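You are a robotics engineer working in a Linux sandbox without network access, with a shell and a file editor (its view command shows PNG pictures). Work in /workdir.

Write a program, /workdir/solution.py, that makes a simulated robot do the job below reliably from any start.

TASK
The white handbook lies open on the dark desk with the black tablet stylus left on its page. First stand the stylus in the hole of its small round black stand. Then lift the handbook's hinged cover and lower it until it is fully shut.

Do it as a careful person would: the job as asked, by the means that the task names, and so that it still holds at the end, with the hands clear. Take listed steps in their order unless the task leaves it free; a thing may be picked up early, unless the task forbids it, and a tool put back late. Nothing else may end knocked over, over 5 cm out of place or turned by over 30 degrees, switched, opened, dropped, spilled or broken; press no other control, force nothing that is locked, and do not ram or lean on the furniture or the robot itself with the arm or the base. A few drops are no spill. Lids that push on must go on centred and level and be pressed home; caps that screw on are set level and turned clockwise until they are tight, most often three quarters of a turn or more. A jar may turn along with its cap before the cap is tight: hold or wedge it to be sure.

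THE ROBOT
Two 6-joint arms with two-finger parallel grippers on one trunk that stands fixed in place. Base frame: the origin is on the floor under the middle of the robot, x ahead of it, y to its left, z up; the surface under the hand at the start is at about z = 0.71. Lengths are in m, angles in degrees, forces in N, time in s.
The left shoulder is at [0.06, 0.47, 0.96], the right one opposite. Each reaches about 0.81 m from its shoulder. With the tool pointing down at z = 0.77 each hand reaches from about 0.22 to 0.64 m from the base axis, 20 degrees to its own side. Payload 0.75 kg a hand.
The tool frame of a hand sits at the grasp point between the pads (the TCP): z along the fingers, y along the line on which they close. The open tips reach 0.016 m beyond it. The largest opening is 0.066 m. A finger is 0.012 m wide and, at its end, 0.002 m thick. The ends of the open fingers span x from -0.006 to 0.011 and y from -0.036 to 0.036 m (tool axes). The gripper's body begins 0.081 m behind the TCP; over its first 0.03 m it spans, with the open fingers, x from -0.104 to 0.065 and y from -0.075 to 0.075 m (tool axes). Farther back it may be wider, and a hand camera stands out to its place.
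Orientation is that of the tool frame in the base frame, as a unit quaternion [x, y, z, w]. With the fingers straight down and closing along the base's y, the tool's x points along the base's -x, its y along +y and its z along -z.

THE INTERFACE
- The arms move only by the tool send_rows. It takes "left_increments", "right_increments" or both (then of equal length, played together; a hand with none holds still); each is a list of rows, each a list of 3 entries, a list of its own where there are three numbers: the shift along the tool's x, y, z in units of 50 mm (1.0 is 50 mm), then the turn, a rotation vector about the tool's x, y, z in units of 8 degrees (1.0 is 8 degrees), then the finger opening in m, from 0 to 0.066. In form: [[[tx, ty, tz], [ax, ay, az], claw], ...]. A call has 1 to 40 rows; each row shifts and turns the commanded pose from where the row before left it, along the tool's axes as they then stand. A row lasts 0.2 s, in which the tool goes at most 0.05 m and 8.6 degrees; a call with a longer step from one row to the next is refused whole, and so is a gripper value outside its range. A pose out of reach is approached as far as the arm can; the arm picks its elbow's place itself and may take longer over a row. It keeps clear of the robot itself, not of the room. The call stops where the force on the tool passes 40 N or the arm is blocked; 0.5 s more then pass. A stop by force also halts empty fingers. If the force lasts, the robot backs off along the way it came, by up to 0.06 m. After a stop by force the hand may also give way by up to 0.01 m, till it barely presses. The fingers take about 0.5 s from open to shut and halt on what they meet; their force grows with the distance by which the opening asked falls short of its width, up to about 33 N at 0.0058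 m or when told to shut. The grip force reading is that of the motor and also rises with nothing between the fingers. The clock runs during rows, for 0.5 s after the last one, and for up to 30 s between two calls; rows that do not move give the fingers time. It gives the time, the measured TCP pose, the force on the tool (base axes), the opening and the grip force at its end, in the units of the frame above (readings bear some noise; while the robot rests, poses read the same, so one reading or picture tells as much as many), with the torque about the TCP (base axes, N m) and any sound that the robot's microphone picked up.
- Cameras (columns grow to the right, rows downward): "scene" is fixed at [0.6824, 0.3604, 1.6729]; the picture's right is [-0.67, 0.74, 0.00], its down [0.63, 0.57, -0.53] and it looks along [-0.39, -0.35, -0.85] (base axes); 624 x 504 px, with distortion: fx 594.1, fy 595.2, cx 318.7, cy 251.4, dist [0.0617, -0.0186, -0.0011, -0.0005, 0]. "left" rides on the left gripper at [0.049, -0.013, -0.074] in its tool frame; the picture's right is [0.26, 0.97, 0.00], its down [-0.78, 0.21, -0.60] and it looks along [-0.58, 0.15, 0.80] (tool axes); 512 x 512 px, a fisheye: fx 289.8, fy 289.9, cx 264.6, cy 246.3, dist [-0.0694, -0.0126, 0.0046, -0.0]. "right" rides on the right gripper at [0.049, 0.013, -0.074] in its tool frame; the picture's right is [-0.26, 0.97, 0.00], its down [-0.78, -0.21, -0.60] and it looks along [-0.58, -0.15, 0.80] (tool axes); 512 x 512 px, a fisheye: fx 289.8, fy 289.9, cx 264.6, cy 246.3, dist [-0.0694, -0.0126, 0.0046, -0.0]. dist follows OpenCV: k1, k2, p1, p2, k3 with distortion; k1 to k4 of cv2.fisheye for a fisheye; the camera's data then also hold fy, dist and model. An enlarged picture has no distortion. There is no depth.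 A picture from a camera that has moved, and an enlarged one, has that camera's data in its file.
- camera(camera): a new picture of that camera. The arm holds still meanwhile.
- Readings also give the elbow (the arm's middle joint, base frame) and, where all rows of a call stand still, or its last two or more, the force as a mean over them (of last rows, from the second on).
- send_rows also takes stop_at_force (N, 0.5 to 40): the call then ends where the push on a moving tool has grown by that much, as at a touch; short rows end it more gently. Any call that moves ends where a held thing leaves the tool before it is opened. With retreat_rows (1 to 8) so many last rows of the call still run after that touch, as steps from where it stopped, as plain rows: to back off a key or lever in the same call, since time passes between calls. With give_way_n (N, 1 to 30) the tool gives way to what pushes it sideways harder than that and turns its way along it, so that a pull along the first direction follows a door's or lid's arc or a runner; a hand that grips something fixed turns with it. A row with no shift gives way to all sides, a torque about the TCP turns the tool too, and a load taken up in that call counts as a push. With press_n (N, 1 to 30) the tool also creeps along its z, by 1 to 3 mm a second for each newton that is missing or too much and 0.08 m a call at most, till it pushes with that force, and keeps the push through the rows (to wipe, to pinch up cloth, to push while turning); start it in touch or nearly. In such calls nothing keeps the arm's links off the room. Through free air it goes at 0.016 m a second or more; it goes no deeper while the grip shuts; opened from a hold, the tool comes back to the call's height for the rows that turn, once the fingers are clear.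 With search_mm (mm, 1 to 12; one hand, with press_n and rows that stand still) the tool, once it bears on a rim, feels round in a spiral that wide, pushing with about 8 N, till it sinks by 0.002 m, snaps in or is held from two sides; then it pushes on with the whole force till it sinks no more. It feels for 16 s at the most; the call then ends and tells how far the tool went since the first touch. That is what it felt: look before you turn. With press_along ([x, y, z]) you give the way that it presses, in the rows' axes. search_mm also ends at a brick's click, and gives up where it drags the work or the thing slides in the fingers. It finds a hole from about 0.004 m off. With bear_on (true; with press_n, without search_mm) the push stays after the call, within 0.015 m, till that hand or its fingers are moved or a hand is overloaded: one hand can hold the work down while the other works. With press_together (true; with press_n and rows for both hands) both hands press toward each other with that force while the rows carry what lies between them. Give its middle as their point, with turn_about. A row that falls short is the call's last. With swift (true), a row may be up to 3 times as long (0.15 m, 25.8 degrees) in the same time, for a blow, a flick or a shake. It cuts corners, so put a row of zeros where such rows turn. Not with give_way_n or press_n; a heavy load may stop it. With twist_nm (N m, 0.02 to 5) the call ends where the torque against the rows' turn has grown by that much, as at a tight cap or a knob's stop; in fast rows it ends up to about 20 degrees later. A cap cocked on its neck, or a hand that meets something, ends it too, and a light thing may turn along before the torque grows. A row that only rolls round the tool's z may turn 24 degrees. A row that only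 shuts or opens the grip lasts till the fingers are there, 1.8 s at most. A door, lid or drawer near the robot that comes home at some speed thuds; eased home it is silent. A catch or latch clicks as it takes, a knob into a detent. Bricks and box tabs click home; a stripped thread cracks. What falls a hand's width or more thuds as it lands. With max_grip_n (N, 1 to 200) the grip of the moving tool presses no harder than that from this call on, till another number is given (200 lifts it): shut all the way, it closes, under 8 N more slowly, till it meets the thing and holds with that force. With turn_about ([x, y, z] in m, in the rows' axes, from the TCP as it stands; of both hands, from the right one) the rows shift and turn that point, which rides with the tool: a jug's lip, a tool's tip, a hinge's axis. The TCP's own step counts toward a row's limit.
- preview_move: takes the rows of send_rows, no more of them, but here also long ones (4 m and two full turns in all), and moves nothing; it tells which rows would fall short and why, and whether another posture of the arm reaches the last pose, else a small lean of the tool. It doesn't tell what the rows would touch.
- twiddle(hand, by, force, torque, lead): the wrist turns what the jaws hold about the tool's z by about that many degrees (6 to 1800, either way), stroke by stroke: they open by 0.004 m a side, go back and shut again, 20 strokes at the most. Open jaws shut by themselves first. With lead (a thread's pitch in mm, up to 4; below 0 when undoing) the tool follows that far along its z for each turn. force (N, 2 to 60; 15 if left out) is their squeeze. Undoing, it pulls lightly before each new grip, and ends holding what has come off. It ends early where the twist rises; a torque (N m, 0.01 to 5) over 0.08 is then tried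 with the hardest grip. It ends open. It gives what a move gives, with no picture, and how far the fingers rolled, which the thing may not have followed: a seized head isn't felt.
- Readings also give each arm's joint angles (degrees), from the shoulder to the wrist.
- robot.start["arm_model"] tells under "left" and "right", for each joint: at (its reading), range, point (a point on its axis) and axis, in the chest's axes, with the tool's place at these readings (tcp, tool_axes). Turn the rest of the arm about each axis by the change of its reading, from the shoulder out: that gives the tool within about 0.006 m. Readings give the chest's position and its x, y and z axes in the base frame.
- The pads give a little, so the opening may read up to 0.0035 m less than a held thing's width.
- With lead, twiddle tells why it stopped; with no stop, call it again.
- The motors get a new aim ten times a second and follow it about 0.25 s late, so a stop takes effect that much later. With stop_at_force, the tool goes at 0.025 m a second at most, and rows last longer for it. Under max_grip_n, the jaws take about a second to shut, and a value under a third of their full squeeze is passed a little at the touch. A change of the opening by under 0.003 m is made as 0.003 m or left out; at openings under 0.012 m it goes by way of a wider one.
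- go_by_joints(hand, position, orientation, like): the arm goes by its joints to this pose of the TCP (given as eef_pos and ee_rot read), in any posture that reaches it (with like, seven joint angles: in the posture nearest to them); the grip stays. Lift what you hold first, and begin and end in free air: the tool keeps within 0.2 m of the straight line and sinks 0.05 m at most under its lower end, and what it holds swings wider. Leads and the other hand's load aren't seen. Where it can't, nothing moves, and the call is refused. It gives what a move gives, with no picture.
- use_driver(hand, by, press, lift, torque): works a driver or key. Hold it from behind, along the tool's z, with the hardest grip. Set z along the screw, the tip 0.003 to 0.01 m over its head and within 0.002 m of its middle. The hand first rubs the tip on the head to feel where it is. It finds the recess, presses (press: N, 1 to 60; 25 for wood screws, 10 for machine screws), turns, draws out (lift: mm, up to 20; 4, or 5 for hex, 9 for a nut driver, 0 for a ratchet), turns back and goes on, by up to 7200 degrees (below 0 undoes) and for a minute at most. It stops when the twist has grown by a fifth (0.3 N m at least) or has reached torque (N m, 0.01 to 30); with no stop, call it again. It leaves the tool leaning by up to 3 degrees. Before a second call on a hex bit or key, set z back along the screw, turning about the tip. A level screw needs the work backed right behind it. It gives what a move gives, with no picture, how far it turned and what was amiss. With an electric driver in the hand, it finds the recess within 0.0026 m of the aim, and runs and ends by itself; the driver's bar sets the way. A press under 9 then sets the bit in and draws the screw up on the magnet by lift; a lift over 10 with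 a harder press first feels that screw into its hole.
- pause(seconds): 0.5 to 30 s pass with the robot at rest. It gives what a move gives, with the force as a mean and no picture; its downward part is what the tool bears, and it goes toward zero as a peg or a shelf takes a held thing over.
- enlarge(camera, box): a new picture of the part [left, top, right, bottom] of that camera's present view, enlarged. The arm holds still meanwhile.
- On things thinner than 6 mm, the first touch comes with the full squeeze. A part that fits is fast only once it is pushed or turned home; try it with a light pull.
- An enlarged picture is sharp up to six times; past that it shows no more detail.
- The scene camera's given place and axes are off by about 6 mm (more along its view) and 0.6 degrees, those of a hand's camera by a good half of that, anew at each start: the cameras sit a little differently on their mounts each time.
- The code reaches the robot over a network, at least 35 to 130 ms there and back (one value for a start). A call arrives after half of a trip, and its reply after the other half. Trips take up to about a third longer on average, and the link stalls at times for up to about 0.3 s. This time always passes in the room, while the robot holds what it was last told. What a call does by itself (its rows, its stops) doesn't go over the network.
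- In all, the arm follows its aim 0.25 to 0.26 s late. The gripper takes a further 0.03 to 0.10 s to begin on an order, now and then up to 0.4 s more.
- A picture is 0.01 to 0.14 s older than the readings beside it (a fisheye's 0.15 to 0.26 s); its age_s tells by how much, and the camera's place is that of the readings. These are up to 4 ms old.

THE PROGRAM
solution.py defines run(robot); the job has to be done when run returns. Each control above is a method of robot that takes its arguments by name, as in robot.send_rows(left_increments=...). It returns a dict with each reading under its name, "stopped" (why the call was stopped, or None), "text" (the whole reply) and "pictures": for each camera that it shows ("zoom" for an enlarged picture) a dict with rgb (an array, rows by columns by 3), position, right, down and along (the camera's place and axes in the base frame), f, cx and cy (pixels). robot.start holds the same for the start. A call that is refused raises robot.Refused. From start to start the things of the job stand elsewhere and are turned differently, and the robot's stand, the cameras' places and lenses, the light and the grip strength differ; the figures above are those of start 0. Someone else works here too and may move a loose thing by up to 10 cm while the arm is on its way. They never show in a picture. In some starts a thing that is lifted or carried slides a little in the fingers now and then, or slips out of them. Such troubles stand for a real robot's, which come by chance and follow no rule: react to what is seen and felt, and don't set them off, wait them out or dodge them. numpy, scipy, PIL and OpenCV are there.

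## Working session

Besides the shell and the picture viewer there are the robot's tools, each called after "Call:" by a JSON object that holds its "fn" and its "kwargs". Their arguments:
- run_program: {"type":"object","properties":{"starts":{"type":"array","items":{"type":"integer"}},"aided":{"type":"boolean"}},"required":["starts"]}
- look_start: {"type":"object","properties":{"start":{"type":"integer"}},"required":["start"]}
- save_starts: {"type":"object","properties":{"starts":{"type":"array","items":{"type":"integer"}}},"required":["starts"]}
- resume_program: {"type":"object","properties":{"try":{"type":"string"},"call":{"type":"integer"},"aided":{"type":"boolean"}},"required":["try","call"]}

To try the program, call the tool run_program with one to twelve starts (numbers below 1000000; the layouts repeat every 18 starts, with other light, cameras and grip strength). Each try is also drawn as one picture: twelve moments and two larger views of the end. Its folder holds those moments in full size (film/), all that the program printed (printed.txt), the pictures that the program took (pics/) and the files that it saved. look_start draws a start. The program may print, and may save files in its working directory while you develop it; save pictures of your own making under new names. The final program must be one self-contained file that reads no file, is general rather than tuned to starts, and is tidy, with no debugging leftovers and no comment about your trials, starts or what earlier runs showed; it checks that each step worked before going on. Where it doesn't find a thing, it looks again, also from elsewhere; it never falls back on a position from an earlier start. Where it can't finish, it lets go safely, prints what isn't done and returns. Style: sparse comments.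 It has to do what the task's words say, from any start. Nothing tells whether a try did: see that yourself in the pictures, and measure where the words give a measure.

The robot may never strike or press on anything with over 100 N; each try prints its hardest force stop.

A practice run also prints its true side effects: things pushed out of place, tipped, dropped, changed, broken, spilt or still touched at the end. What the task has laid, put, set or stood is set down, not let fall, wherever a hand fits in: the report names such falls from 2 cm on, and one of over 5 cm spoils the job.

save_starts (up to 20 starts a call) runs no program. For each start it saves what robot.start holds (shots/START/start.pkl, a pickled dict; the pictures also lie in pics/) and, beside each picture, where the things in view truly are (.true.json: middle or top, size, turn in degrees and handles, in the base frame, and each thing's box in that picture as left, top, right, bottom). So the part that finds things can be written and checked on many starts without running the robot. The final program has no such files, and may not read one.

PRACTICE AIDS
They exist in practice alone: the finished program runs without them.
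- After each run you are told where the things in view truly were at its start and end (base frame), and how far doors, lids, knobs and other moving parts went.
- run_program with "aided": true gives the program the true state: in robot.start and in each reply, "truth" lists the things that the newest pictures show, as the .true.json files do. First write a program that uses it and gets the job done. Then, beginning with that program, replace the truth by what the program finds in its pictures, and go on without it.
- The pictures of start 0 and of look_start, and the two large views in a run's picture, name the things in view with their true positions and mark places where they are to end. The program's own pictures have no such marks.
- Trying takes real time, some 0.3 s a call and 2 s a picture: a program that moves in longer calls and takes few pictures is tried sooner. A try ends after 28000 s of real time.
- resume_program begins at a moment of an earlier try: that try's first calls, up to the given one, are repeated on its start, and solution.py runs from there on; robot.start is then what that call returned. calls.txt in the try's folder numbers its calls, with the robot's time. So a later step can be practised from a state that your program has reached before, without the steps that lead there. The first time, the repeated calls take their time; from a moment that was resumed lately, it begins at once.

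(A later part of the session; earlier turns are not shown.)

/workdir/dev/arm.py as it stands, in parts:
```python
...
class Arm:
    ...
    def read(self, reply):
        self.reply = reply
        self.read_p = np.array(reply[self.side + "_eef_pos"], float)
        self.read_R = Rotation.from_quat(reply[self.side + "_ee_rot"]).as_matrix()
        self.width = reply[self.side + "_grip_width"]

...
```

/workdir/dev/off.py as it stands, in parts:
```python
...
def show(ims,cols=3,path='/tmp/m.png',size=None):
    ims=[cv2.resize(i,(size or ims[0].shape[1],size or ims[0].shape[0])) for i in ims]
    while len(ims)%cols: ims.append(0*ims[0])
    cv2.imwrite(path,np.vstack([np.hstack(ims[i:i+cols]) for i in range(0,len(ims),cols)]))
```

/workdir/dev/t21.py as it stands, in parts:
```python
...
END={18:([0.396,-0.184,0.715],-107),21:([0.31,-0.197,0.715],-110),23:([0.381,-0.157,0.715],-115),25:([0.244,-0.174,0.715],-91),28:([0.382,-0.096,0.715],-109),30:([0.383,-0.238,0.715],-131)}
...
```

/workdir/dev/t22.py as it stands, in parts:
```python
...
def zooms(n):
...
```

```bash
cd /workdir && sed -n 420,830p dev/main.py
```

```text
def stand_candidates(view, book, count=4):
    xs, ys = np.arange(-0.2, 0.2, 0.0025), np.arange(-0.48, -0.1, 0.0025)
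    middle = at_height(book.p, DESK) + [0, -0.27, 0]
    shifts = grid(xs, ys + 0.27, [0])
    scores = stand_scores(view, middle, shifts).reshape(len(xs), len(ys))
    return [middle + shifts[i * len(ys) + j] for i, j in peaks(scores, count, 8)]


def fit_stand(view, guess, reach):
    """Where the stand appears near a guess, or None."""
    shifts = grid(steps(reach, 0.001), steps(reach, 0.001), [0])
    guess = guess + shifts[stand_scores(view, guess, shifts).argmax()]
    x, (seen,) = fit(lambda x: [(view, stand_outline(view, guess + x))], np.zeros(3),
                     [0.005, 0.005, 0.001], (5, 4, 3, 2, 2), 0.08)
    hole = view.score(stand_outline(view, guess + x)[:24], view.pixels(0.002, guess), 0.5)
    print('   stand', (guess + x) * 1e3, 'hole', round(hole, 2), seen[:24].sum(), seen[24:72].sum(), seen[72:].sum())  #D
    return guess + x if hole > 0.5 and seen[:24].sum() >= 11 and seen.sum() >= 30 else None


def centred_on_stand(view, stand, reach):
    """The view, turned so that the stand appears at its place, or None."""
    shifts = grid(steps(reach, 0.0012), steps(reach, 0.0012)) @ view.R.T[:2]
    seems = stand + shifts[stand_scores(view, stand, shifts).argmax()]
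    view = view.turned(seems, stand)
    seems = fit_stand(view, stand, 0.002)
    return None if seems is None else view.turned(seems, stand)


def fit_upright(view, guess, stations, reach, lean):
    """How a stylus near an upright guess appears in one view, and at which stations its sides show."""
    toward, about = unit(np.cross(guess.axis, np.cross(view.p - guess.nib, guess.axis))), stations.mean()
    start = guess.moved(align_stylus(view, guess, toward, reach, reach, lean, stations, about), about)
    x, (seen,) = fit(lambda x: [(view, start.moved(x, about).outline(view, stations))], np.zeros(6),
                     [0.003, 0.003, 0.003, 0.02, 0.02, 0.02], (5, 4, 3, 2, 2), 0.08)
    print('   upright', (start.moved(x, about).nib - guess.nib) * 1e3, round(seen.mean(), 2), seen.reshape(2, -1)[:, :6].sum(), seen.reshape(2, -1)[:, -3:].sum())  #D
    return start.moved(x, about), seen.reshape(2, -1)


def triangulate(guess, sightings):
    """The stylus near a guess that agrees with two sightings (eye, how it appears, whether its nib shows), or None."""
    normals = [unit(np.cross(seen.axis, seen.nib - eye)) for eye, seen, _ in sightings]

    def misses(x):
        stylus, rows = guess.moved(x, 0.03), [x / [0.008, 0.008, 0.008, 0.1, 0.1, 0.1]]
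        for (eye, seen, nib_shows), normal in zip(sightings, normals):
            rows.append((stylus.point(np.array([0.01, 0.05])) - eye) @ normal / 0.0005)
            rows.append([nib_shows * (stylus.nib - eye) @ unit(np.cross(normal, seen.nib - eye)) / 0.001])
        return np.concatenate(rows)

    result = least_squares(misses, np.zeros(6), x_scale=0.01)
    print('   triangulate', result.x[:3] * 1e3, np.degrees(result.x[3:]), result.fun[6:], round(norm(np.cross(*normals)), 2))  #D
    if norm(np.cross(*normals)) > 0.3 and any(nib for *_, nib in sightings) and np.abs(result.fun[6:]).max() < 3:
        return guess.moved(result.x, 0.03)
    return None


# ---------------------------------------------------------------- the robot

def posture(side, p, R):
    """The room that the joints have left at a pose (degrees, below 0 if out of reach), the wrist and the elbow."""
    shoulder, wrist = SHOULDERS[side], p - HAND * R[:, 2]
    reach = min(norm(wrist - shoulder), STRETCH + 0.01)
    out = unit((wrist - shoulder) * [1, 1, 0])
    across = np.cross(Z, out)
    lift = (np.arccos(unit(wrist - shoulder)[2])
            - np.arccos((UPPER_ARM ** 2 + reach ** 2 - FOREARM ** 2) / (2 * UPPER_ARM * reach)))
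    elbow = shoulder + UPPER_ARM * (np.sin(lift) * out + np.cos(lift) * Z)
    forearm = unit(wrist - elbow)
    bend = np.degrees(np.arccos(np.clip(forearm @ unit(elbow - shoulder), -1, 1)))
    pitch_axis = unit(np.cross(forearm, R[:, 2]))
    pitch = np.degrees(np.arccos(np.clip(forearm @ R[:, 2], -1, 1)))
    rolls = np.degrees([np.arctan2(np.cross(across, pitch_axis) @ forearm, across @ pitch_axis),
                        np.arctan2(np.cross(pitch_axis, R[:, 1]) @ R[:, 2], pitch_axis @ R[:, 1])])
    room = min(81 - np.degrees(lift), 700 * (STRETCH - reach), 166 - bend, pitch - 5, 126 - pitch,
               175 - np.abs(rolls).max())
    return room, wrist, elbow


def drawn_in(side, p, R):
    """The pose, moved toward the shoulder if the arm cannot stretch that far."""
    return SHOULDERS[side] + clipped(p - HAND * R[:, 2] - SHOULDERS[side], STRETCH) + HAND * R[:, 2], R


def clearance(side, p, R, points):
    """The least distance from the points to the gripper and the forearm."""
    local = ((points - p) @ R)[:, None]
    gripper = norm(np.maximum(np.maximum(GRIPPER_BOXES[:, 0] - local, local - GRIPPER_BOXES[:, 1]), 0)).min()
    _, wrist, elbow = posture(side, p, R)
    t = np.clip((points - wrist) @ (elbow - wrist) / norm(elbow - wrist) ** 2, 0, 1)
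    return min(gripper, norm(points - wrist - t[:, None] * (elbow - wrist)).min() - 0.035)


def gripper_corners(p, R):
    return p + np.concatenate([grid(*box.T) for box in GRIPPER_BOXES]) @ R.T


def tilted(yaw, pitch=0.0, roll=0.0):
    return rot(Z, yaw) @ rot(X, roll) @ rot(Y, pitch) @ DOWN


def plumb(R, direction, goal):
    """R after the smallest turn that takes a direction to a goal."""
    return spin(unit(np.cross(direction, goal)) * np.arccos(np.clip(direction @ goal, -1, 1))) @ R


def line(a, b, spacing=0.01):
    return np.linspace(a, b, int(norm(b - a) / spacing) + 2)


class Link:
    """The robot's controls, its latest readings and the poses that the arms were last told."""

    def __init__(self, robot):
        self.robot, self.readings = robot, dict(robot.start)
        self.commands = {side: self.pose(side) for side in SIDES}

    def pose(self, side):
        return (np.array(self.readings[side + "_eef_pos"], float),
                Rotation.from_quat(self.readings[side + "_ee_rot"]).as_matrix())

    def call(self, control, **arguments):
        reply = getattr(self.robot, control)(**arguments)
        heard(reply, self.readings, arguments)  #D
        self.readings.update(reply)
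        if reply["stopped"]:
            self.commands = {side: self.pose(side) for side in SIDES}
        return reply

    def picture(self, camera):
        return self.call("camera", camera=camera)["pictures"][camera]

    def enlarged(self, camera, box):
        return self.call("enlarge", camera=camera, box=box)["pictures"]["zoom"]


class SceneCamera:
    def __init__(self, link):
        self.link, self.correction, self.last = link, np.zeros(6), None
        self.doubt = [0.005] * 3 + [0.007] * 3

    def correct(self, x):
        """Takes over a correction of its pose, for good: the things are placed by this camera."""
        self.correction, self.doubt = self.correction + x[:6], [1e-5] * 6
        self.last = self.last.moved(x)

    def look(self):
        self.last = View(self.link.picture("scene")).moved(self.correction)
        return self.last

    def zoom(self, points):
        return View(self.link.enlarged("scene", self.last.box(points))).moved(self.correction)


class Arm:
    """One arm and its camera. Its pose is the motors' reading plus the correction that the camera last gave."""

    doubt = [0.003] * 3 + [0.03] * 3

    def __init__(self, link, side):
        self.link, self.side = link, side
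        self.sign = 1 if side == "left" else -1
        self.error, self.mount = np.zeros(6), np.zeros(6)
        self.opening, self.last = OPEN, None

    @property
    def read_p(self):
        return self.link.pose(self.side)[0]

    @property
    def read_R(self):
        return self.link.pose(self.side)[1]

    @property
    def width(self):
        return self.link.readings[self.side + "_grip_width"]

    @property
    def p(self):
        return self.read_p + self.error[:3]

    @property
    def R(self):
        return spin(self.error[3:]) @ self.read_R

    def send(self, commands):
        """Sends a row for each commanded pose. False if the robot stopped or fell short on the way."""
        for i in range(0, len(commands), 40):
            poses = [self.link.commands[self.side]] + commands[i:i + 40]
            rows = [[((q - p) @ R / 0.05).tolist(), (np.degrees(turn_between(R, Q)) @ R / 8).tolist(), self.opening]
                    for (p, R), (q, Q) in zip(poses, poses[1:])]
            if self.link.call("send_rows", **{self.side + "_increments": rows})["stopped"]:
                return False
            p, R = poses[-1]
            short = norm(p - self.read_p) > 0.05 or norm(turn_between(R, self.read_R)) > 0.2
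            print('STOPPED short', self.side, p * 1e3, self.read_p * 1e3) if short else None  #D
            self.link.commands[self.side] = self.link.pose(self.side) if short else (p, R)
            if short:
                return False
        return True

    def grip(self, opening):
        self.opening = opening
        return self.send([self.link.commands[self.side]] * 4)

    def follow(self, poses, step=0.025):
        """Moves through poses. The command keeps the lead that it has over the soft joints."""
        commands, (p, R) = [], self.link.commands[self.side]
        lead = clipped(p - self.read_p, 0.035) - self.error[:3]
        lean = spin(clipped(turn_between(self.read_R, R), 0.07)) @ spin(-self.error[3:])
        for goal_p, goal_R in poses:
            shift, turn = goal_p + lead - p, turn_between(R, lean @ goal_R)
            n = int(max(norm(shift) / step, norm(turn) / min(6 * step, 0.12))) + 1
            commands += [drawn_in(self.side, p + t * shift, spin(t * turn) @ R) for t in np.arange(1, n + 1) / n]
            p, R = commands[-1]
        return self.send(commands + commands[-1:])

    def go(self, p, R, step=0.025):
        return self.follow([(p, R)], step)

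    def reach(self, p, R, within, step=0.012, from_above=False):
        """Repeats a move until the joints have got there; from above, so that a descent can follow."""
        for i in range(12):
            hop = [(p + 0.03 * Z, R)] if from_above and self.p[2] < p[2] - within / 2 else []
            if not self.follow(hop + [(p, R)], step):
                return False
            if norm(p - self.p) < within and norm(turn_between(self.R, R)) < 12 * within:
                break
        print('   reach', self.side, i + 1, (p - self.p) * 1e3) if i > 5 else None  #D
        return norm(p - self.p) < within + 0.006

    def sink(self, p, R):
        """Goes down to p in short steps. False if the hand comes to rest on something above it."""
        pushed = 0.0
        while self.p[2] > p[2] + 0.0005:
            z, step = self.p[2], np.clip(self.p[2] - p[2], 0.001, 0.0025)
            if not self.go(at_height(self.p + clipped((p - self.p) * [1, 1, 0], 0.0012), z - step), R):
                return False
            pushed = pushed + step - (z - self.p[2]) if z - self.p[2] < 0.4 * step else 0.0
            if pushed > 0.0045:
                return False
        return True

    def rise(self, z):
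        for _ in range(2):
            if self.p[2] < z - 0.03:
                self.go(at_height(self.p, z), self.R, 0.015)

    def home(self, z=TRAVEL):
        return np.array([0.33, 0.25 * self.sign, z])

    def travel(self, p, R, z=TRAVEL):
        """Goes to a pose at the height z, by way of the place where the wrist is free to roll."""
        self.rise(z)
        z = max(z, p[2])
        middle = -45 * self.sign
        yaws = [(bearing(plumb(Q, Q[:, 2], -Z)[:, 1]) - 90 - middle + 180) % 360 - 180 + middle for Q in (self.R, R)]
        via = [(self.home(z), tilted(yaw)) for yaw in np.linspace(*yaws, 4)] if abs(yaws[1] - yaws[0]) > 50 else []
        return self.follow(via + [(at_height(p, z), R)]) and (p[2] == z or self.go(p, R, 0.02))

    def park(self):
        if norm(self.p - self.home(1.05)) > 0.04 or norm(turn_between(self.R, DOWN)) > 0.2:
            self.travel(self.home(1.05), DOWN)

    def holds(self):
        return self.opening == 0 and 0.006 < self.width < 0.014

    def let_go(self):
        """Eases off what the fingers may bear on, opens them and rises."""
        self.go(self.p + 0.006 * Z, self.R)
        self.grip(0.034)
        self.rise(0.88)

    def tool_view(self, picture):
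        view = View(picture)
        view.p, view.R = self.read_R.T @ (view.p - self.read_p), self.read_R.T @ view.R
        return view

    def view(self, picture):
        view = self.tool_view(picture).moved(self.mount)
        hide_gripper(view, self.width)
        view.p, view.R = self.p + self.R @ view.p, self.R @ view.R
        return view

    def look(self):
        self.last = self.view(self.link.picture(self.side))
        return self.last

    def zoom(self, points):
        return self.view(self.link.enlarged(self.side, self.last.box(points)))

    def calibrate(self):
        """Finds how the camera sits on its mount from the fingers' outlines against the paper."""
        view, fingers = self.tool_view(self.link.picture(self.side)), finger_outline(self.width)
        shifts = grid(steps(0.008, 0.002), steps(0.008, 0.002), steps(0.012, 0.004))
        shift = shifts[view.score(shifted(fingers, -shifts), 4, 0.5).argmax()]
        mount, (seen,) = fit(lambda x: [(view.moved(x), fingers)], np.r_[shift, 0, 0, 0],
                             [0.004] * 3 + [0.002] * 3, (6, 4, 2, 2), 0.1)
        print('   mount', self.side, mount[:3] * 1e3, seen.sum())  #D
        if seen.mean() > 0.6:
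            self.mount = mount
        return seen.mean() > 0.6

    def correct(self, x):
        """Takes over a correction of the last view's pose."""
        p = self.last.p + x[:3] + spin(x[3:6]) @ (self.p - self.last.p)
        self.error = np.r_[p - self.read_p, turn_between(self.read_R, spin(x[3:6]) @ self.R)]
        self.last = self.last.moved(x)

    def localise(self, book, span=4):
        """Corrects the hand's pose by the book's outline."""
        view, outline = self.look(), book.outline()
        turns = np.radians(grid(*[steps(span, 2)] * 3))
        trials = np.einsum("nij,mki->nmkj", Rotation.from_rotvec(turns).as_matrix(), shifted(outline[::2], -view.p))
        turn = turns[(view.score(shifted(trials, view.p), 8, 0.7) - 0.3 * norm(turns) ** 2).argmax()]
        x, (seen,) = fit(lambda x: [(view.moved(x), outline)], np.r_[0, 0, 0, turn],
                         [0.006] * 3 + [0.08] * 3, (16, 12, 8, 5, 3, 2), 0.2)
        good = (seen.reshape(6, -1).sum(1) >= 5).sum() >= 2 and seen.sum() >= 24 and norm(x[:3]) < 0.025
        if good:
            self.correct(x)
        print('   localise', self.side, x[:3] * 1e3, np.degrees(x[3:]), seen.reshape(6, -1).sum(1), 'err', self.error[:3] * 1e3, np.degrees(self.error[3:]), '' if good else 'BAD')  #D
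        return good


# ---------------------------------------------------------------- plans

def grasp_pose(stylus, s, tilt, depth=0.004):
    """The pose with the pads at s from the nib and the fingertips' lowest corner depth under the axis."""
    R = tilted(bearing(-stylus.axis), np.degrees(np.arcsin(stylus.axis[2])) - tilt)
    lowest = min(R[2] @ [x, 0, 0.016] for x in (0, 0.0095))
    return at_height(stylus.point(s) - R @ PAD, stylus.point(s)[2] - depth - lowest), R


def upright_pose(held, nib, R):
    """The pose near R that holds the stylus upright with its nib at a point."""
    R = plumb(R, R @ held.axis, Z)
    return nib - R @ held.nib, R


def plan_grasp(side, places, to_stand):
    """The place along the stylus and the tool's tilt toward the nib that suit all the places, or None."""
    options = []
    for s, tilt in grid(np.arange(0.045, 0.116, 0.01), np.arange(0, 41, 5)):
        poses = [grasp_pose(stylus, s, tilt) for stylus in places]
        # How high the gripper would pass over the desk with the stylus in its stand.
        height = HOLE_BOTTOM - DESK + ((gripper_corners(*poses[0]) - places[0].nib) @ places[0].axis).min()
        if to_stand and height < 0.025:
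            continue
        room = min(posture(side, p + z * Z, R)[0] for p, R in poses for z in (0, 0.06))
        gap = min(clearance(side, p + z * Z, R, PLATFORM) for p, R in poses for z in (0, 0.03, 0.06))
        if room > 5 and gap > 0.012:
            options.append((min(room, 14) / 4 + min(gap, 0.028) * 200 + to_stand * min(height, 0.05) * 80
                            - 30 * abs(s - 0.075) - abs(tilt - 35) / 40, s, tilt))
    return max(options)[1:] if options else None


def plan_insertion(held, stand):
    """The right hand's orientation over the stand, or None."""
    options = []
    for yaw in range(-120, 61, 10):
        poses = [upright_pose(held, at_height(stand, z), tilted(yaw, 55)) for z in (HOLE_BOTTOM, STAND_TOP + 0.04)]
        room = min(posture("right", *pose)[0] for pose in poses)
        gap = min(clearance("right", p - back * R[:, 2], R, PLATFORM) for p, R in poses for back in (0, 0.06))
        if room > 3 and gap > 0.012 and gripper_corners(*poses[0])[:, 2].min() > DESK + 0.015:
            options.append((min(room, 15) / 5 + min(gap, 0.035) * 150 - abs(yaw + 85) / 80, yaw))
    return tilted(max(options)[1], 55) if options else None


def plan_watch(stand, book, right_pose, scene):
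    """Poses of the left hand that see the stand from other sides than the scene camera, best first."""
    nib, other, options = at_height(stand, STAND_TOP + 0.03), gripper_corners(*right_pose), []
    for x, y, z in grid(steps(0.14, 0.07), [-0.04, 0, 0.05, 0.1], [0.9, 0.96, 1.02]):
        p = book.point([x, y, z])
        slant = np.degrees(np.arctan2(norm((p - nib)[:2]) + 0.07, z + 0.04 - nib[2]))
        R = tilted(bearing(nib - p), -np.clip(slant - 40, 0, 30))
        eye = p + R @ [0.049, -0.013, -0.074]
        if (posture("left", p, R)[0] > 10 and clearance("left", p, R, PLATFORM) > 0.04
                and clearance("left", p, R, other) > 0.08 and clearance("right", *right_pose, line(nib, eye)[3:]) > 0.01):
            sight = unit(eye - nib)
            worth = (min(np.arccos(unit(at_height(eye - nib, 0)) @ unit(at_height(scene - nib, 0))), 0.9)
                     + 2 * min(sight[2], 0.72) - 0.5 * norm(eye - nib) - (clearance("left", p, R, line(nib, scene)) < 0.03))
            options.append((worth, p, R, sight))
    chosen = []
    for _, p, R, sight in sorted(options, key=lambda option: -option[0]):
        if all(sight @ former[2] < np.cos(0.25) for former in chosen):
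            chosen.append((p, R, sight))
    return [pose[:2] for pose in chosen[:4]]


LOOKOUTS = {"right": [(-0.03, -0.05, DOWN), (-0.02, -0.28, DOWN)],
            "left": [(-0.08, 0.05, tilted(-85, -10)), (0.05, 0.1, tilted(-100, -12)), (-0.03, 0.1, DOWN)]}
# The cover's angle and the distance from the hinge at which a fingertip bears it.
LIFT = [(178, 0.195)] + [(angle, 0.192) for angle in range(171, 86, -7)]
WAIT = (72, 0.198)
LOWER = ([(angle, 0.197) for angle in range(66, 9, -7)]
         + [(6, 0.197), (3.5, 0.2), (2, 0.205), (1, 0.211), (0.4, 0.216), (0.2, 0.222), (0.2, 0.23), (0.4, 0.24)])


def bearing_pose(book, side, x, yaw, angle, radius):
    """The pose of an open hand whose lower fingertip lies at this place on the cover's way."""
    sign, roll = (1, -55) if side == "left" else (-1, 48)
    R = book.R @ tilted(yaw, 0, roll)
    return book.point(HINGE + x * X - radius * rot(X, -angle) @ Y) - R @ (FINGERTIP * [1, sign, 1]), R


def plan_cover(book, stand):
    """For each hand its place along the cover's edge and its yaw, or None."""
    stylus = line(stand, stand + 0.16 * Z)
    options = []
    for x, yaw in grid(steps(0.075, 0.015), steps(30, 10)):
        poses = [bearing_pose(book, "right", x, yaw, *at) for at in [WAIT] + LOWER[::3] + LOWER[-1:]]
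```

```bash
cd /workdir && sed -n 830,1220p dev/main.py
```

```text
        poses = [bearing_pose(book, "right", x, yaw, *at) for at in [WAIT] + LOWER[::3] + LOWER[-1:]]
        room = min(posture("right", *pose)[0] for pose in poses)
        gap = min(min(clearance("right", *pose, stylus) - 0.012, clearance("right", *pose, PLATFORM)) for pose in poses)
        if room > 2 and gap > 0.003:
            options.append((min(room, 12) / 4 + min(gap, 0.035) * 200 - 10 * abs(x) - abs(yaw) / 40, x, yaw, room, gap))
    for _, x, yaw, room, gap in sorted(options, reverse=True):
        other = gripper_corners(*bearing_pose(book, "right", x, yaw, *WAIT))
        for left_x in sorted(steps(0.075, 0.015), key=abs):
            poses = [bearing_pose(book, "left", left_x, 0, *at) for at in LIFT[::4] + [(75, 0.192)]]
            if (abs(left_x - x) > 0.07 and clearance("left", *poses[-1], other) > 0.025
                    and all(posture("left", *pose)[0] > 5 and clearance("left", *pose, PLATFORM) > 0.025 for pose in poses)):
                print('   cover plan', round(left_x, 3), round(x, 3), yaw, 'room', round(room), 'gap', round(gap, 3))  #D
                return (left_x, 0), (x, yaw)
    return None


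# ---------------------------------------------------------------- the job

class Job:
    def __init__(self, robot):
        link = Link(robot)
        self.scene, self.left, self.right = SceneCamera(link), Arm(link, "left"), Arm(link, "right")
        self.book, self.stand = Book(0.4, 0, 0), None

    def other(self, arm):
        return self.left if arm is self.right else self.right

    def cameras(self, *arms):
        """The scene camera, then the hands' cameras from several places."""
        yield self.scene
        for arm in arms:
            for x, y, R in LOOKOUTS[arm.side]:
                p, other = self.book.point([x, y, TRAVEL]), self.other(arm)
                if posture(arm.side, p, R)[0] > 5 and clearance(arm.side, p, R, gripper_corners(other.p, other.R)) > 0.05:
                    arm.travel(p, R)
                    arm.localise(self.book, 6)
                    yield arm
            arm.park()
        yield self.scene

    def park(self):
        self.left.park()
        self.right.park()

    def find_book(self):
        for camera in self.cameras(self.right, self.left):
            view = camera.look()
            guess = search_book(view, self.book.p, 0.16)
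            x, (seen,) = fit(lambda x: [(view.moved(x), Book(*guess + x[6:]).outline())], np.zeros(9),
                             camera.doubt + [0.05, 0.05, 10], (10, 6, 4, 2, 2), 0.2)
            print('book', (guess + x[6:]) * [1e3, 1e3, 1], seen.reshape(6, -1).sum(1), tell('handbook'))  #D
            if (seen.reshape(6, -1).sum(1) >= 10).sum() >= 3:
                camera.correct(x)
                self.book = Book(*guess + x[6:])
                return
        raise Unfinished("the handbook is not to be seen")

    def empty_stand(self, camera):
        for guess in stand_candidates(camera.look(), self.book):
            stand = fit_stand(camera.zoom(guess + grid(*[[-0.05, 0.05]] * 2, [0, 0.03])), guess, 0.008)
            if stand is not None:
                return at_height(stand, DESK)
        return None

    def find_stand(self):
        for camera in self.cameras(self.left):
            stand = self.empty_stand(camera)
            if stand is not None:
                self.stand = stand
                print('stand', self.stand * 1e3, tell('pen stand'))  #D
                return True
        return False

    def stand_has_moved(self):
        """Whether the stand no longer shows at its place, and shows empty at another."""
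        shifts = grid(steps(0.012, 0.001), steps(0.012, 0.001), [0])
        for camera in (self.left, self.scene):
            camera.look()
            view = camera.zoom(self.stand + grid(*[[-0.05, 0.05]] * 2, [0, 0.03]))
            print('   still there', round(stand_scores(view, self.stand, shifts).max(), 2))  #D
            if stand_scores(view, self.stand, shifts).max() > 1.4:
                return False
        return any(stand is not None and norm(stand - self.stand) > 0.015
                   for stand in map(self.empty_stand, (self.left, self.scene)))

    def find_stylus(self):
        for camera in self.cameras(self.right, self.left):
            for guess in stylus_candidates(camera.look(), self.book):
                around = guess.point(np.array([-0.02, STYLUS_LENGTH + 0.02]))[:, None] + grid(*[[-0.015, 0.015]] * 2, [0])
                stylus, seen = fit_lying(camera.zoom(around.reshape(-1, 3)), guess, self.book)
                if seen > 0.55:
                    print('stylus', stylus.middle * 1e3, round(bearing(-stylus.axis)), tell('stylus'))  #D
                    return stylus
        raise Unfinished("the stylus is not to be seen")

    def calibrate(self, arm):
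        y = 0.2 if arm is self.left else -0.01
        for dx, dy in ((-0.05, 0), (-0.03, 0.03), (-0.06, -0.025)):
            arm.travel(self.book.point([dx, y + dy, 0.85]), DOWN, 0.9)
            if arm.calibrate():
                break
        arm.localise(self.book, 12)

    def sight(self, arm, guess):
        """Corrects the hand's pose and the lying stylus from close by. None if the stylus is not there."""
        view, book = arm.look(), self.book.outline()
        start = np.r_[np.zeros(6), align_stylus(view, guess, Z, 0.008, 0.014, 4)]
        x, (on_book, seen) = fit(lambda x: [(view.moved(x), book), (view.moved(x), guess.moved(x[6:]).outline(view.moved(x)))],
                                 start, arm.doubt + lying_sigma(guess, self.book), (10, 7, 5, 3, 2, 2), 0.1)
        print('   sight', x[:3] * 1e3, np.degrees(x[3:6]), x[6:9] * 1e3, np.degrees(x[9:]), on_book.sum(), round(seen.mean(), 2), 'p', arm.p * 1e3, tell('stylus'))  #D
        if seen.mean() < 0.35:
            return None
        arm.correct(x)
        return guess.moved(x[6:])

    def pick(self, arm, stylus, s, tilt):
        """Grips the stylus and lifts it a little. Returns it in the tool frame, or None."""
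        p, R = grasp_pose(stylus, s, tilt)
        arm.opening = 0.034
        arm.travel(p + 0.06 * Z, R, 0.89)
        arm.localise(self.book, 6)
        for height, within in ((0.035, 0.004), (0.016, 0.002)):
            stylus = self.sight(arm, stylus) if arm.reach(p + height * Z, R, within, from_above=True) else None
            if stylus is None:
                return None
            p, R = grasp_pose(stylus, s, tilt)
        arm.reach(p + 0.009 * Z, R, 0.0015, from_above=True)
        if not arm.sink(p, R):
            print('   touched', (arm.p - p) * 1e3)  #D
            arm.reach(at_height(p, arm.p[2] + 0.0015), R, 0.001, from_above=True)
        stylus = self.sight(arm, stylus)
        if stylus is None:
            return None
        miss = grasp_pose(stylus, s, tilt)[0] - arm.p
        print('   miss', miss * 1e3)  #D
        if abs(miss @ arm.R[:, 1]) > 0.007 or miss[2] < -0.003:
            return None
        held = stylus.seen_from(arm.p, arm.R)
        if not arm.grip(0.0):
            arm.grip(0.0)
        if 0.007 < arm.width < 0.014:
            arm.go(arm.p + 0.05 * Z, R, 0.01)
        print('   gripped', arm.width, tell('stylus'))  #D
        if not arm.holds():
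            return None
        axis = unit(held.axis * [1, 0, 1])
        return Stylus(held.point(s) * [1, 0, 1] - s * axis, axis)

    def resting_place(self):
        return Stylus(self.book.point([STYLUS_LENGTH / 2, -0.03, PAGE + STYLUS_RADIUS]), self.book.R @ -X)

    def lay(self, arm, place, grasp):
        """Lays the stylus down, if the hand still holds it, and lets go."""
        p, R = grasp_pose(place, *grasp)
        if arm.holds():
            self.other(arm).park()
            arm.travel(p + 0.06 * Z, R, max(arm.p[2], 0.85))
            arm.localise(self.book, 6)
            arm.reach(p + 0.012 * Z, R, 0.003, from_above=True)
            arm.sink(p - 0.008 * Z, R)
        arm.let_go()

    def fetch(self, stylus):
        """Lays a stylus that is awkward for the right hand on the middle of the page."""
        place = self.resting_place()
        for arm in (self.left, self.right) if stylus.middle[1] > 0 else (self.right, self.left):
            for lying, laid in ((stylus, place), (stylus.flipped(), place.flipped())):
                grasp = plan_grasp(arm.side, [lying, laid], False)
                if grasp is None:
                    continue
                self.other(arm).park()
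                if self.pick(arm, lying, *grasp):
                    self.lay(arm, laid, grasp)
                else:
                    arm.let_go()
                return
        raise Unfinished("the stylus is out of reach")

    def watch(self, poses, held, reach, lean):
        """Measures the held stylus against the stand with the scene camera and the left hand's, or gives None."""
        left, right, sightings = self.left, self.right, []
        stations = STATIONS[STATIONS < min(-held.nib @ held.axis - 0.008, 0.055)]
        for i, pose in enumerate([None] + poses):
            if pose is None:
                self.scene.look()
            else:
                if norm(pose[0] - left.p) > 0.04:
                    left.travel(*pose, min(pose[0][2], left.p[2]))
                left.localise(self.book, 6)
            guess = held.carried(right.p, right.R)
            around = self.stand + grid(*[[-0.05, 0.05]] * 2, [-0.01, guess.point(0.07)[2] - DESK])
            view = centred_on_stand((left if pose else self.scene).zoom(around), self.stand, 0.03)
            if view is None:
                continue
            stylus, seen = fit_upright(view, guess, stations, reach, lean)
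            if seen.mean() < 0.45:
                continue
            sighting = (view.p - right.p) @ right.R, stylus.seen_from(right.p, right.R), seen[:, :6].sum() >= 6
            for former in sightings:
                measured = triangulate(held, [former, sighting])
                if measured:
                    poses.insert(0, poses.pop(i - 1))
                    return measured
            sightings.append(sighting)
        return None

    def aim(self, held, R, poses):
        """Brings the nib over the hole. Returns the stylus in the tool frame, or None if that failed."""
        arm = self.right
        for i, height in enumerate((0.036, 0.026, 0.026, 0.026, 0.026)):
            if arm.holds():
                arm.reach(*upright_pose(held, at_height(self.stand, STAND_TOP + height), R), 0.003, from_above=True)
            former, held = held, self.watch(poses, held, *((0.014, 6) if i else (0.03, 14))) if arm.holds() else None
            if held is None:
                break
            stylus = held.carried(arm.p, arm.R)
            print('aim', (stylus.nib - self.stand) * 1e3, np.degrees(stylus.axis[:2]), 'middle', (stylus.middle - self.stand) * 1e3, tell('stylus', 'pen stand'))  #D
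            if (i and norm((arm.R @ (held.nib - former.nib))[:2]) < 0.003
                    and norm((stylus.nib - self.stand)[:2]) < 0.005 and norm(stylus.axis[:2]) < 0.06):
                return held
        return None

    def insert(self, held):
        """Sets the held stylus into the hole. True if its nib went down to the bottom."""
        arm = self.right
        for _ in range(3):
            R = plan_insertion(held, self.stand)
            if R is None:
                return False
            above = upright_pose(held, at_height(self.stand, STAND_TOP + 0.05), R)
            self.left.park()
            arm.travel(*above, above[0][2])
            arm.localise(self.book, 8)
            aimed = self.aim(held, R, plan_watch(self.stand, self.book, above, self.scene.last.p))
            if not arm.holds():
                return False
            if aimed is not None:
                held = aimed
                arm.reach(*upright_pose(held, at_height(self.stand, STAND_TOP + 0.008), R), 0.002, from_above=True)
                arm.sink(*upright_pose(held, at_height(self.stand, HOLE_BOTTOM - 0.008), R))
                print('sunk', (held.carried(arm.p, arm.R).nib - self.stand) * 1e3, arm.width, tell('stylus', 'pen stand'))  #D
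                at_bottom = held.carried(arm.p, arm.R).nib[2] < HOLE_BOTTOM + 0.013
                if not arm.holds() or at_bottom and not self.stand_has_moved():
                    return True
            arm.rise(above[0][2] + 0.02)
            self.find_stand()
        return False

    def release(self):
        """Lets go of the standing stylus and draws the fingers back along themselves."""
        arm = self.right
        arm.go(arm.p + 0.006 * Z, arm.R)
        arm.grip(0.05)
        arm.go(arm.p - 0.06 * arm.R[:, 2] + 0.02 * Z, arm.R, 0.01)
        print('released', tell('stylus', 'pen stand'))  #D

    def stands(self):
        """Whether two looks show the stylus upright at the stand."""
        upright, count = Stylus(at_height(self.stand, HOLE_BOTTOM), Z), 0
        for camera in self.cameras(self.left):
            camera.look()
            view = camera.zoom(self.stand + grid(*[[-0.035, 0.035]] * 2, [0, 0.175]))
            count += fit_upright(view, upright, STATIONS[STATIONS > 0.03], 0.018, 9)[1].mean() > 0.45
            if count == 2:
                return True
        return False

    def stand_stylus(self):
        self.calibrate(self.left)
        self.left.park()
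        self.calibrate(self.right)
        for _ in range(6):
            self.park()
            self.find_book()
            if not self.find_stand():
                raise Unfinished("the stand is not to be seen")
            stylus = self.find_stylus()
            self.left.park()
            grasp = plan_grasp("right", [stylus], True)
            print('grasp', grasp)  #D
            if grasp is None:
                self.fetch(stylus)
                continue
            held = self.pick(self.right, stylus, *grasp)
            if held is None:
                self.right.let_go()
                continue
            try:
                if self.insert(held):
                    self.release()
            finally:
                if self.right.opening == 0:
                    self.lay(self.right, self.resting_place(), grasp)
            self.park()
            if self.stands():
                return
        raise Unfinished("the stylus could not be stood")

    def cover_state(self, camera):
        view = camera.look()
        gap = view.pixels(0.006, at_height(self.book.p, PAGE))
        cover, spine = view.score(self.book.cover(), gap, 0.4), view.score(self.book.spine(), gap, 0.4)
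        page = view.score(self.book.page().reshape(3, -1, 3, 3), gap, 0.4)
        face = view.sample(view.project(self.book.p + grid(steps(0.08, 0.005), steps(0.09, 0.005), [PAGE]) @ self.book.R.T))
        printed = (face < 0.6 * np.percentile(np.nan_to_num(face), 90)).mean()
        print('cover', round(cover, 2), round(spine, 2), page * 10, round(printed, 2), tell('handbook cover'))  #D
        if cover > 0.5:
            return "open"
        return "shut" if spine > 0.5 and page.min() > 0.4 and printed > 0.35 else "unclear"

    def swing_cover(self):
        """The left hand lifts the cover over the upright, the right one takes it and eases it down."""
        left, right, book = self.left, self.right, self.book
        plan = plan_cover(book, self.stand)
        if plan is None:
            raise Unfinished("there is no room to shut the cover")
        places = dict(zip((left, right), plan))

        def pose(arm, angle, radius=0.197):
            return bearing_pose(book, arm.side, *places[arm], angle, radius)

        def learn(arm, p, R):
            there = arm.localise(book, 8) and arm.reach(p, R, 0.004, 0.02) and arm.localise(book, 2)
            return arm.error if there else None

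        # The open book is the only landmark, so the errors at both ends of each way are taken beforehand.
        left.opening = right.opening = OPEN
        left.travel(*pose(left, 115))
        left_high = learn(left, *pose(left, 115))
        p, R = pose(left, *LIFT[0])
        outside = p - 0.06 * R[:, 2]
        left.travel(outside + 0.06 * Z, R)
        left_low = learn(left, outside, R)
        right.travel(*pose(right, 25))
        right_low = learn(right, *pose(right, 10))
        right.follow([pose(right, 30), pose(right, 55), pose(right, *WAIT)])
        right_high = learn(right, *pose(right, *WAIT))
        if any(error is None for error in (left_high, left_low, right_low, right_high)):
            return
        if not left.localise(book, 2) or norm(left.error[:3] - left_low[:3]) > 0.008:
            return
        if not all(left.reach(p - back * R[:, 2], R, 0.004, 0.008) for back in (0.04, 0.02, 0)):
            return
        for angle, radius in LIFT[1:]:
            left.error = left_high + (left_low - left_high) * np.interp(angle, [115, 178], [0, 1])
            left.reach(*pose(left, angle, radius), 0.006, 0.008)
            print('lift', angle, (pose(left, angle, radius)[0] - left.p) * 1e3, tell('handbook cover'))  #D
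        if self.cover_state(self.scene) == "open":
            return
        for arm, angle in ((left, 83), (left, 78), (right, 67), (left, 73)):
            arm.reach(*pose(arm, angle), 0.004, 0.005)
            print('over', arm.side, angle, tell('handbook cover'))  #D
        left.go(*pose(left, 105, 0.24))
        for angle, radius in LOWER:
            right.error = right_low + (right_high - right_low) * np.interp(angle, [10, WAIT[0]], [0, 1])
            right.reach(*pose(right, angle, radius), *((0.006, 0.008) if angle > 8 else (0.002, 0.003)))
            print('lower', angle, (pose(right, angle, radius)[0] - right.p) * 1e3, tell('handbook cover'))  #D

    def shut_cover(self):
        for attempt in range(4):
            self.park()
            state = "unclear"
            for camera in self.cameras(self.left):
                state = self.cover_state(camera)
                if state != "unclear":
                    break
            if state == "shut":
                return
            if attempt < 3:
                self.find_book()
                self.swing_cover()
        raise Unfinished("the cover is not shut")


def run(robot):
    job = Job(robot)
    undone = "the stylus is not in its stand and the handbook is not shut"
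    try:
        job.find_book()
        job.stand_stylus()
        undone = "the handbook is not shut"
        job.shut_cover()
        undone = "the stylus is not in its stand"
        if not job.stands():
            raise Unfinished("it was not seen there at the end")
    except (Unfinished, robot.Refused) as trouble:
        print(f"Not done: {undone} ({trouble}).")
    job.park()
```

```bash
cd /workdir && cat dev/t22.py; echo ------; cat dev/r_drop.py; echo -----; cat dev/build.sh; echo ----; cat dev/dbg.py; echo ----; cat dev/off.py; cat dev/ed.py
```

```text
exec(open('/workdir/dev/t21.py').read().split("if __name__")[0])
import io,contextlib
def zooms(n):
    mid=np.array(END[n][0]); out=[]
    fs=sorted(glob.glob(f'/workdir/runs/021_start{n}/pics/*zoom.png'))
    for f in fs[8:]:
        pic=load(f[:-4]); v=View(pic); uv=v.project(mid); d=norm(uv-np.array(v.gray.shape[::-1])/2)
        if d<130 and 200<v.pixels(0.153,mid)<520: out.append((d,pic,v))
    res=[]
    for d,pic,v in sorted(out,key=lambda o:o[0]):
        if not any(norm(v.p-o[1].p)<0.02 for o in res): res.append((pic,v))
    return res
ims=[]
for n in END:
    T={t['name']:t for t in json.load(open(f'/workdir/shots/{n%18}/pics/000_scene.true.json'))['things']}
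    b=T['handbook']; book=Book(b['centre'][0],b['centre'][1],b['yaw']+90)
    ax=rot(Z,END[n][1]+90)@-X; true=Stylus(np.array(END[n][0])+0.001*Z-STYLUS_LENGTH/2*ax,ax)
    for pic,v in zooms(n):
        KK=3; g=true.moved(align_stylus(v.tinted(),true,Z,0.03,0.03,6))
        row=[]
        for KK in (0,2,3,4,5):
            DRAW['ims']=[]; o=io.StringIO()
            with contextlib.redirect_stdout(o): s,sc=fit_lying(v.tinted(),g,book)
            row.append('%.2f%s'%(sc,'' if s.axis@ax>0 else 'F'))
            if KK==3: ims.append(DRAW['ims'][0 if s.axis@ax>0 else 1]); row.append('('+' '.join(x.split(')')[0] for x in [y.split(', ')[-1] for y in o.getvalue().split('), (')])+')')
        print(n,v.p*1e3,' '.join(row))
show(ims[:18],6,size=290)
------

_insert = Job.insert
def insert(self, held):
    if not DRAW.get('dropped'):
        DRAW['dropped'] = True
        arm = self.right
        rng = np.random.default_rng(int(abs(self.stand[0]) * 1e6))
        R = plan_insertion(held, self.stand)
        p, R = upright_pose(held, at_height(self.stand, STAND_TOP + 0.05), R)
        t = rng.uniform(0.2, 1)
        arm.rise(p[2])
        arm.go(at_height(arm.p + t * (p - arm.p), p[2]), spin(t * turn_between(arm.R, R)) @ arm.R)
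        arm.grip(0.03); arm.grip(0.0)
        print('STOPPED drop test', round(t, 2), tell('stylus'))
    return _insert(self, held)
Job.insert = insert
Job.shut_cover = lambda self: None
-----
#!/bin/sh
cd /workdir/dev
if [ "$1" = final ]; then grep -v '#D$' main.py > ../solution.py; else cat main.py dbg.py $1 > ../solution.py; fi
python3 -m py_compile ../solution.py
----


np.set_printoptions(suppress=True, linewidth=220, precision=1, legacy='1.25')
DRAW = {'on': True, 'n': 0, 'ims': [], 'save': True, 'truth': {}}
def draw(pairs, seen):
    if not DRAW['on']: return
    groups = {}
    for (v, o), ok in zip(pairs, seen):
        im = groups.setdefault(id(v.rgb), (255 * (v.rgb[..., ::-1] / 255.) ** 0.65).astype(np.uint8).copy())
        for i, u in enumerate(v.project(o[:, 0])):
            if np.abs(u).max() < 2000: cv2.circle(im, tuple(np.round(u * 16).astype(int).tolist()), 20, (0, 220, 0) if ok[i] else (0, 0, 255), -1, cv2.LINE_AA, 4)
    for im in groups.values():
        DRAW['n'] += 1
        if DRAW['save']: cv2.imwrite('fit%03d.jpg' % DRAW['n'], im)
        else: DRAW['ims'].append(im)
    if DRAW['save']: print('[%d]' % DRAW['n'], end='')
def heard(reply, old, args):
    for side in ('left', 'right'):
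        k = side + '_eef_pos'
        if k not in reply: pass
        elif side + '_increments' not in args and norm(np.subtract(reply[k], old[k])) > 0.003: print('   drift', side, np.subtract(reply[k], old[k]) * 1e3, reply['time'])
    if reply.get('stopped'): print('STOPPED', reply['time'], reply['stopped'])
    for k, v in reply.items():
        if any(w in k for w in ('sound', 'hear', 'short', 'micro')): print('NOTE', reply['time'], k, str(v)[:200])
    if 'truth' in reply: DRAW['truth'] = {t['name']: t for t in reply['truth']}
    DRAW['time'] = reply.get('time', DRAW.get('time'))
def tell(*names):
    T = DRAW['truth']
    return 't=%s ' % DRAW.get('time') + ' '.join('%s %s' % (n, [T[n].get(k) for k in ('centre', 'yaw', 'tilt', 'now') if k in T[n]]) for n in names if n in T)

import builtins
LOG = []
def print(*a, end=chr(10)):
    if not DRAW['save'] or (a and str(a[0]).startswith(('Not done', 'STOPPED', 'NOTE'))): builtins.print(*a, end=end)
    if DRAW['save']:
        with open('log.txt', 'a') as f: builtins.print(*a, end=end, file=f)
----
import sys; sys.path.insert(0,'/workdir/dev')
from cam import load
exec(open('/workdir/dev/main.py').read()+open('/workdir/dev/dbg.py').read()); DRAW['save']=False
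import json
def fake_arm(side,path,mount,err,width=0.066):
    pic=load(path); v=View(pic)
    s=1 if side=='left' else -1
    v0=View(load('/workdir/start0/pics/000_'+side))
    p0={'left':[0.3219,0.1486,1.0452],'right':[0.315,-0.1612,1.0823]}[side]; q0={'left':[0.001,1,0.005,-0.003],'right':[-0.001,1,-0.003,-0.004]}[side]
    R0=Rotation.from_quat(q0).as_matrix(); tp=R0.T@(v0.p-p0); tR=R0.T@v0.R
    a=Arm.__new__(Arm); a.side=side; a.read_R=v.R@tR.T; a.read_p=v.p-a.read_R@tp; a.width=width
    a.mount=np.r_[np.array(mount)/1e3,0,0,0]; a.error=np.r_[np.array(err[:3])/1e3,np.radians(err[3:])]
    a.picture=lambda:pic
    return a
def show(ims,cols=3,path='/tmp/m.png',size=None):
    ims=[cv2.resize(i,(size or ims[0].shape[1],size or ims[0].shape[0])) for i in ims]
    while len(ims)%cols: ims.append(0*ims[0])
    cv2.imwrite(path,np.vstack([np.hstack(ims[i:i+cols]) for i in range(0,len(ims),cols)]))
s=open('/workdir/dev/main.py').read()
def rep(a,b,n=1):
    global s
    assert s.count(a)>=1,a
    assert n==0 or s.count(a)==n,(s.count(a),a)
    s=s.replace(a,b)
def between(a,b,new):
    global s
    i=s.index(a); j=s.index(b,i) if b else len(s)
    s=s[:i]+new+s[j:]
def save(): open('/workdir/dev/main.py','w').write(s)
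```

```bash
cd /workdir && cat dev/t21.py; cat dev/cam.py | head -30; ls runs/021_start18/pics | head -80; cat runs/021_start18/printed.txt
```

```text
exec(open('/workdir/dev/off.py').read())
import glob
END={18:([0.396,-0.184,0.715],-107),21:([0.31,-0.197,0.715],-110),23:([0.381,-0.157,0.715],-115),25:([0.244,-0.174,0.715],-91),28:([0.382,-0.096,0.715],-109),30:([0.383,-0.238,0.715],-131)}
def zooms(n):
    mid=np.array(END[n][0]); out=[]
    fs=sorted(glob.glob(f'/workdir/runs/021_start{n}/pics/*zoom.png'))
    for f in fs[8:]:
        pic=load(f[:-4]); v=View(pic); uv=v.project(mid)
        if norm(uv-np.array(v.gray.shape[::-1])/2)<70 and v.pixels(0.153,mid)>200 and not any(norm(v.p-o[1].p)<0.02 for o in out): out.append((pic,v))
    return out
if __name__=='__main__':
    ims=[]
    for n in END:
        z=zooms(n); print(n,len(z))
        for pic,v in z[:3]+z[:3-len(z[:3])]:
            rgb=cv2.GaussianBlur(pic['rgb'].astype(np.float32),(0,0),1.3)
            c=np.log((rgb[...,0]+4)/(rgb[...,2]+4)); m=np.median(c)
            ims.append(cv2.cvtColor(np.clip(160+(c-m)*700,0,255).astype(np.uint8),cv2.COLOR_GRAY2BGR))
    show(ims,6,size=270)
import numpy as np, cv2, json, pickle, glob
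from scipy.spatial.transform import Rotation as Rot
from scipy.ndimage import map_coordinates, gaussian_filter
from scipy.optimize import least_squares
X,Y,Z=np.eye(3)
def unit(v): return v/np.linalg.norm(v,axis=-1,keepdims=True)
def load(path):
    d=json.load(open(path+'.json')); d['rgb']=cv2.imread(path+'.png')[...,::-1].copy(); return d
class View:
    def __init__(s,pic):
        s.rgb=pic['rgb']; s.gray=s.rgb.astype(np.float32).mean(2)
        s.p=np.array(pic['position'],float)
        s.R=Rot.from_matrix(np.array([pic['right'],pic['down'],pic['along']],float).T).as_matrix()
        s.f=np.array([pic['f'],pic.get('fy',pic['f'])]); s.c=np.array([pic['cx'],pic['cy']])
        s.model=pic.get('model'); s.k=np.array(pic.get('dist',[0]*5),float)
    def project(s,P):
        q=(np.asarray(P,float)-s.p)@s.R
        if s.model=='fisheye':
            r=np.hypot(q[...,0],q[...,1])+1e-12; t=np.arctan2(r,q[...,2]); t2=t*t; k=s.k
            m=q[...,:2]*(t*(1+t2*(k[0]+t2*(k[1]+t2*(k[2]+t2*k[3]))))/r)[...,None]
        else:
            m=q[...,:2]/np.maximum(q[...,2:],1e-6); k=s.k
            x,y=m[...,0],m[...,1]; r2=np.minimum(x*x+y*y,2); g=1+r2*(k[0]+r2*(k[1]+r2*k[4]))
            m=np.stack([x*g+2*k[2]*x*y+k[3]*(r2+2*x*x),y*g+k[2]*(r2+2*y*y)+2*k[3]*x*y],-1)
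        return m*s.f+s.c
    def rays(s,uv):
        m=((np.asarray(uv,float)-s.c)/s.f); sh=m.shape[:-1]; m=m.reshape(-1,1,2)
        if s.model=='fisheye':
            m=m[:,0]; rd=np.linalg.norm(m,axis=1)+1e-12; t=rd.copy(); k=s.k
            for _ in range(12): t2=t*t; t=rd/(1+t2*(k[0]+t2*(k[1]+t2*(k[2]+t2*k[3]))))
000_left.json
000_left.png
000_right.json
000_right.png
000_scene.json
000_scene.png
001_scene.json
001_scene.png
004_left.json
004_left.png
005_left.json
005_left.png
012_right.json
012_right.png
013_right.json
013_right.png
018_scene.json
018_scene.png
019_scene.json
019_scene.png
020_zoom.json
020_zoom.png
021_scene.json
021_scene.png
022_zoom.json
022_zoom.png
026_right.json
026_right.png
028_right.json
028_right.png
030_right.json
030_right.png
040_right.json
040_right.png
050_right.json
050_right.png
057_scene.json
057_scene.png
058_zoom.json
058_zoom.png
061_left.json
061_left.png
062_left.json
062_left.png
063_zoom.json
063_zoom.png
065_left.json
065_left.png
066_left.json
066_left.png
067_zoom.json
067_zoom.png
070_left.json
070_left.png
071_left.json
071_left.png
072_zoom.json
072_zoom.png
074_scene.json
074_scene.png
075_zoom.json
075_zoom.png
076_scene.json
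076_scene.png
077_scene.json
077_scene.png
078_zoom.json
078_zoom.png
079_scene.json
079_scene.png
080_zoom.json
080_zoom.png
081_zoom.json
081_zoom.png
082_zoom.json
082_zoom.png
083_zoom.json
083_zoom.png
085_right.json
085_right.png
NOTE 52.4 heard thud
STOPPED drop test 0.62 t=54.0 stylus [[0.396, -0.184, 0.715], -107.0, 91]
Not done: the stylus is not in its stand and the handbook is not shut (the stylus is not to be seen).
```

```bash
cd /workdir && cat > dev/t23.py <<'E'
exec(open('/workdir/dev/t22.py').read().split("ims=[]")[0])
ims=[]
for n in END:
    z=zooms(n)
    for pic,v in (z*3)[:3]:
        ims.append((255*(pic['rgb'][...,::-1]/255.)**0.6).astype(np.uint8))
show(ims,6,size=330)
E
python3 dev/t23.py
```

```text
(no output)
```

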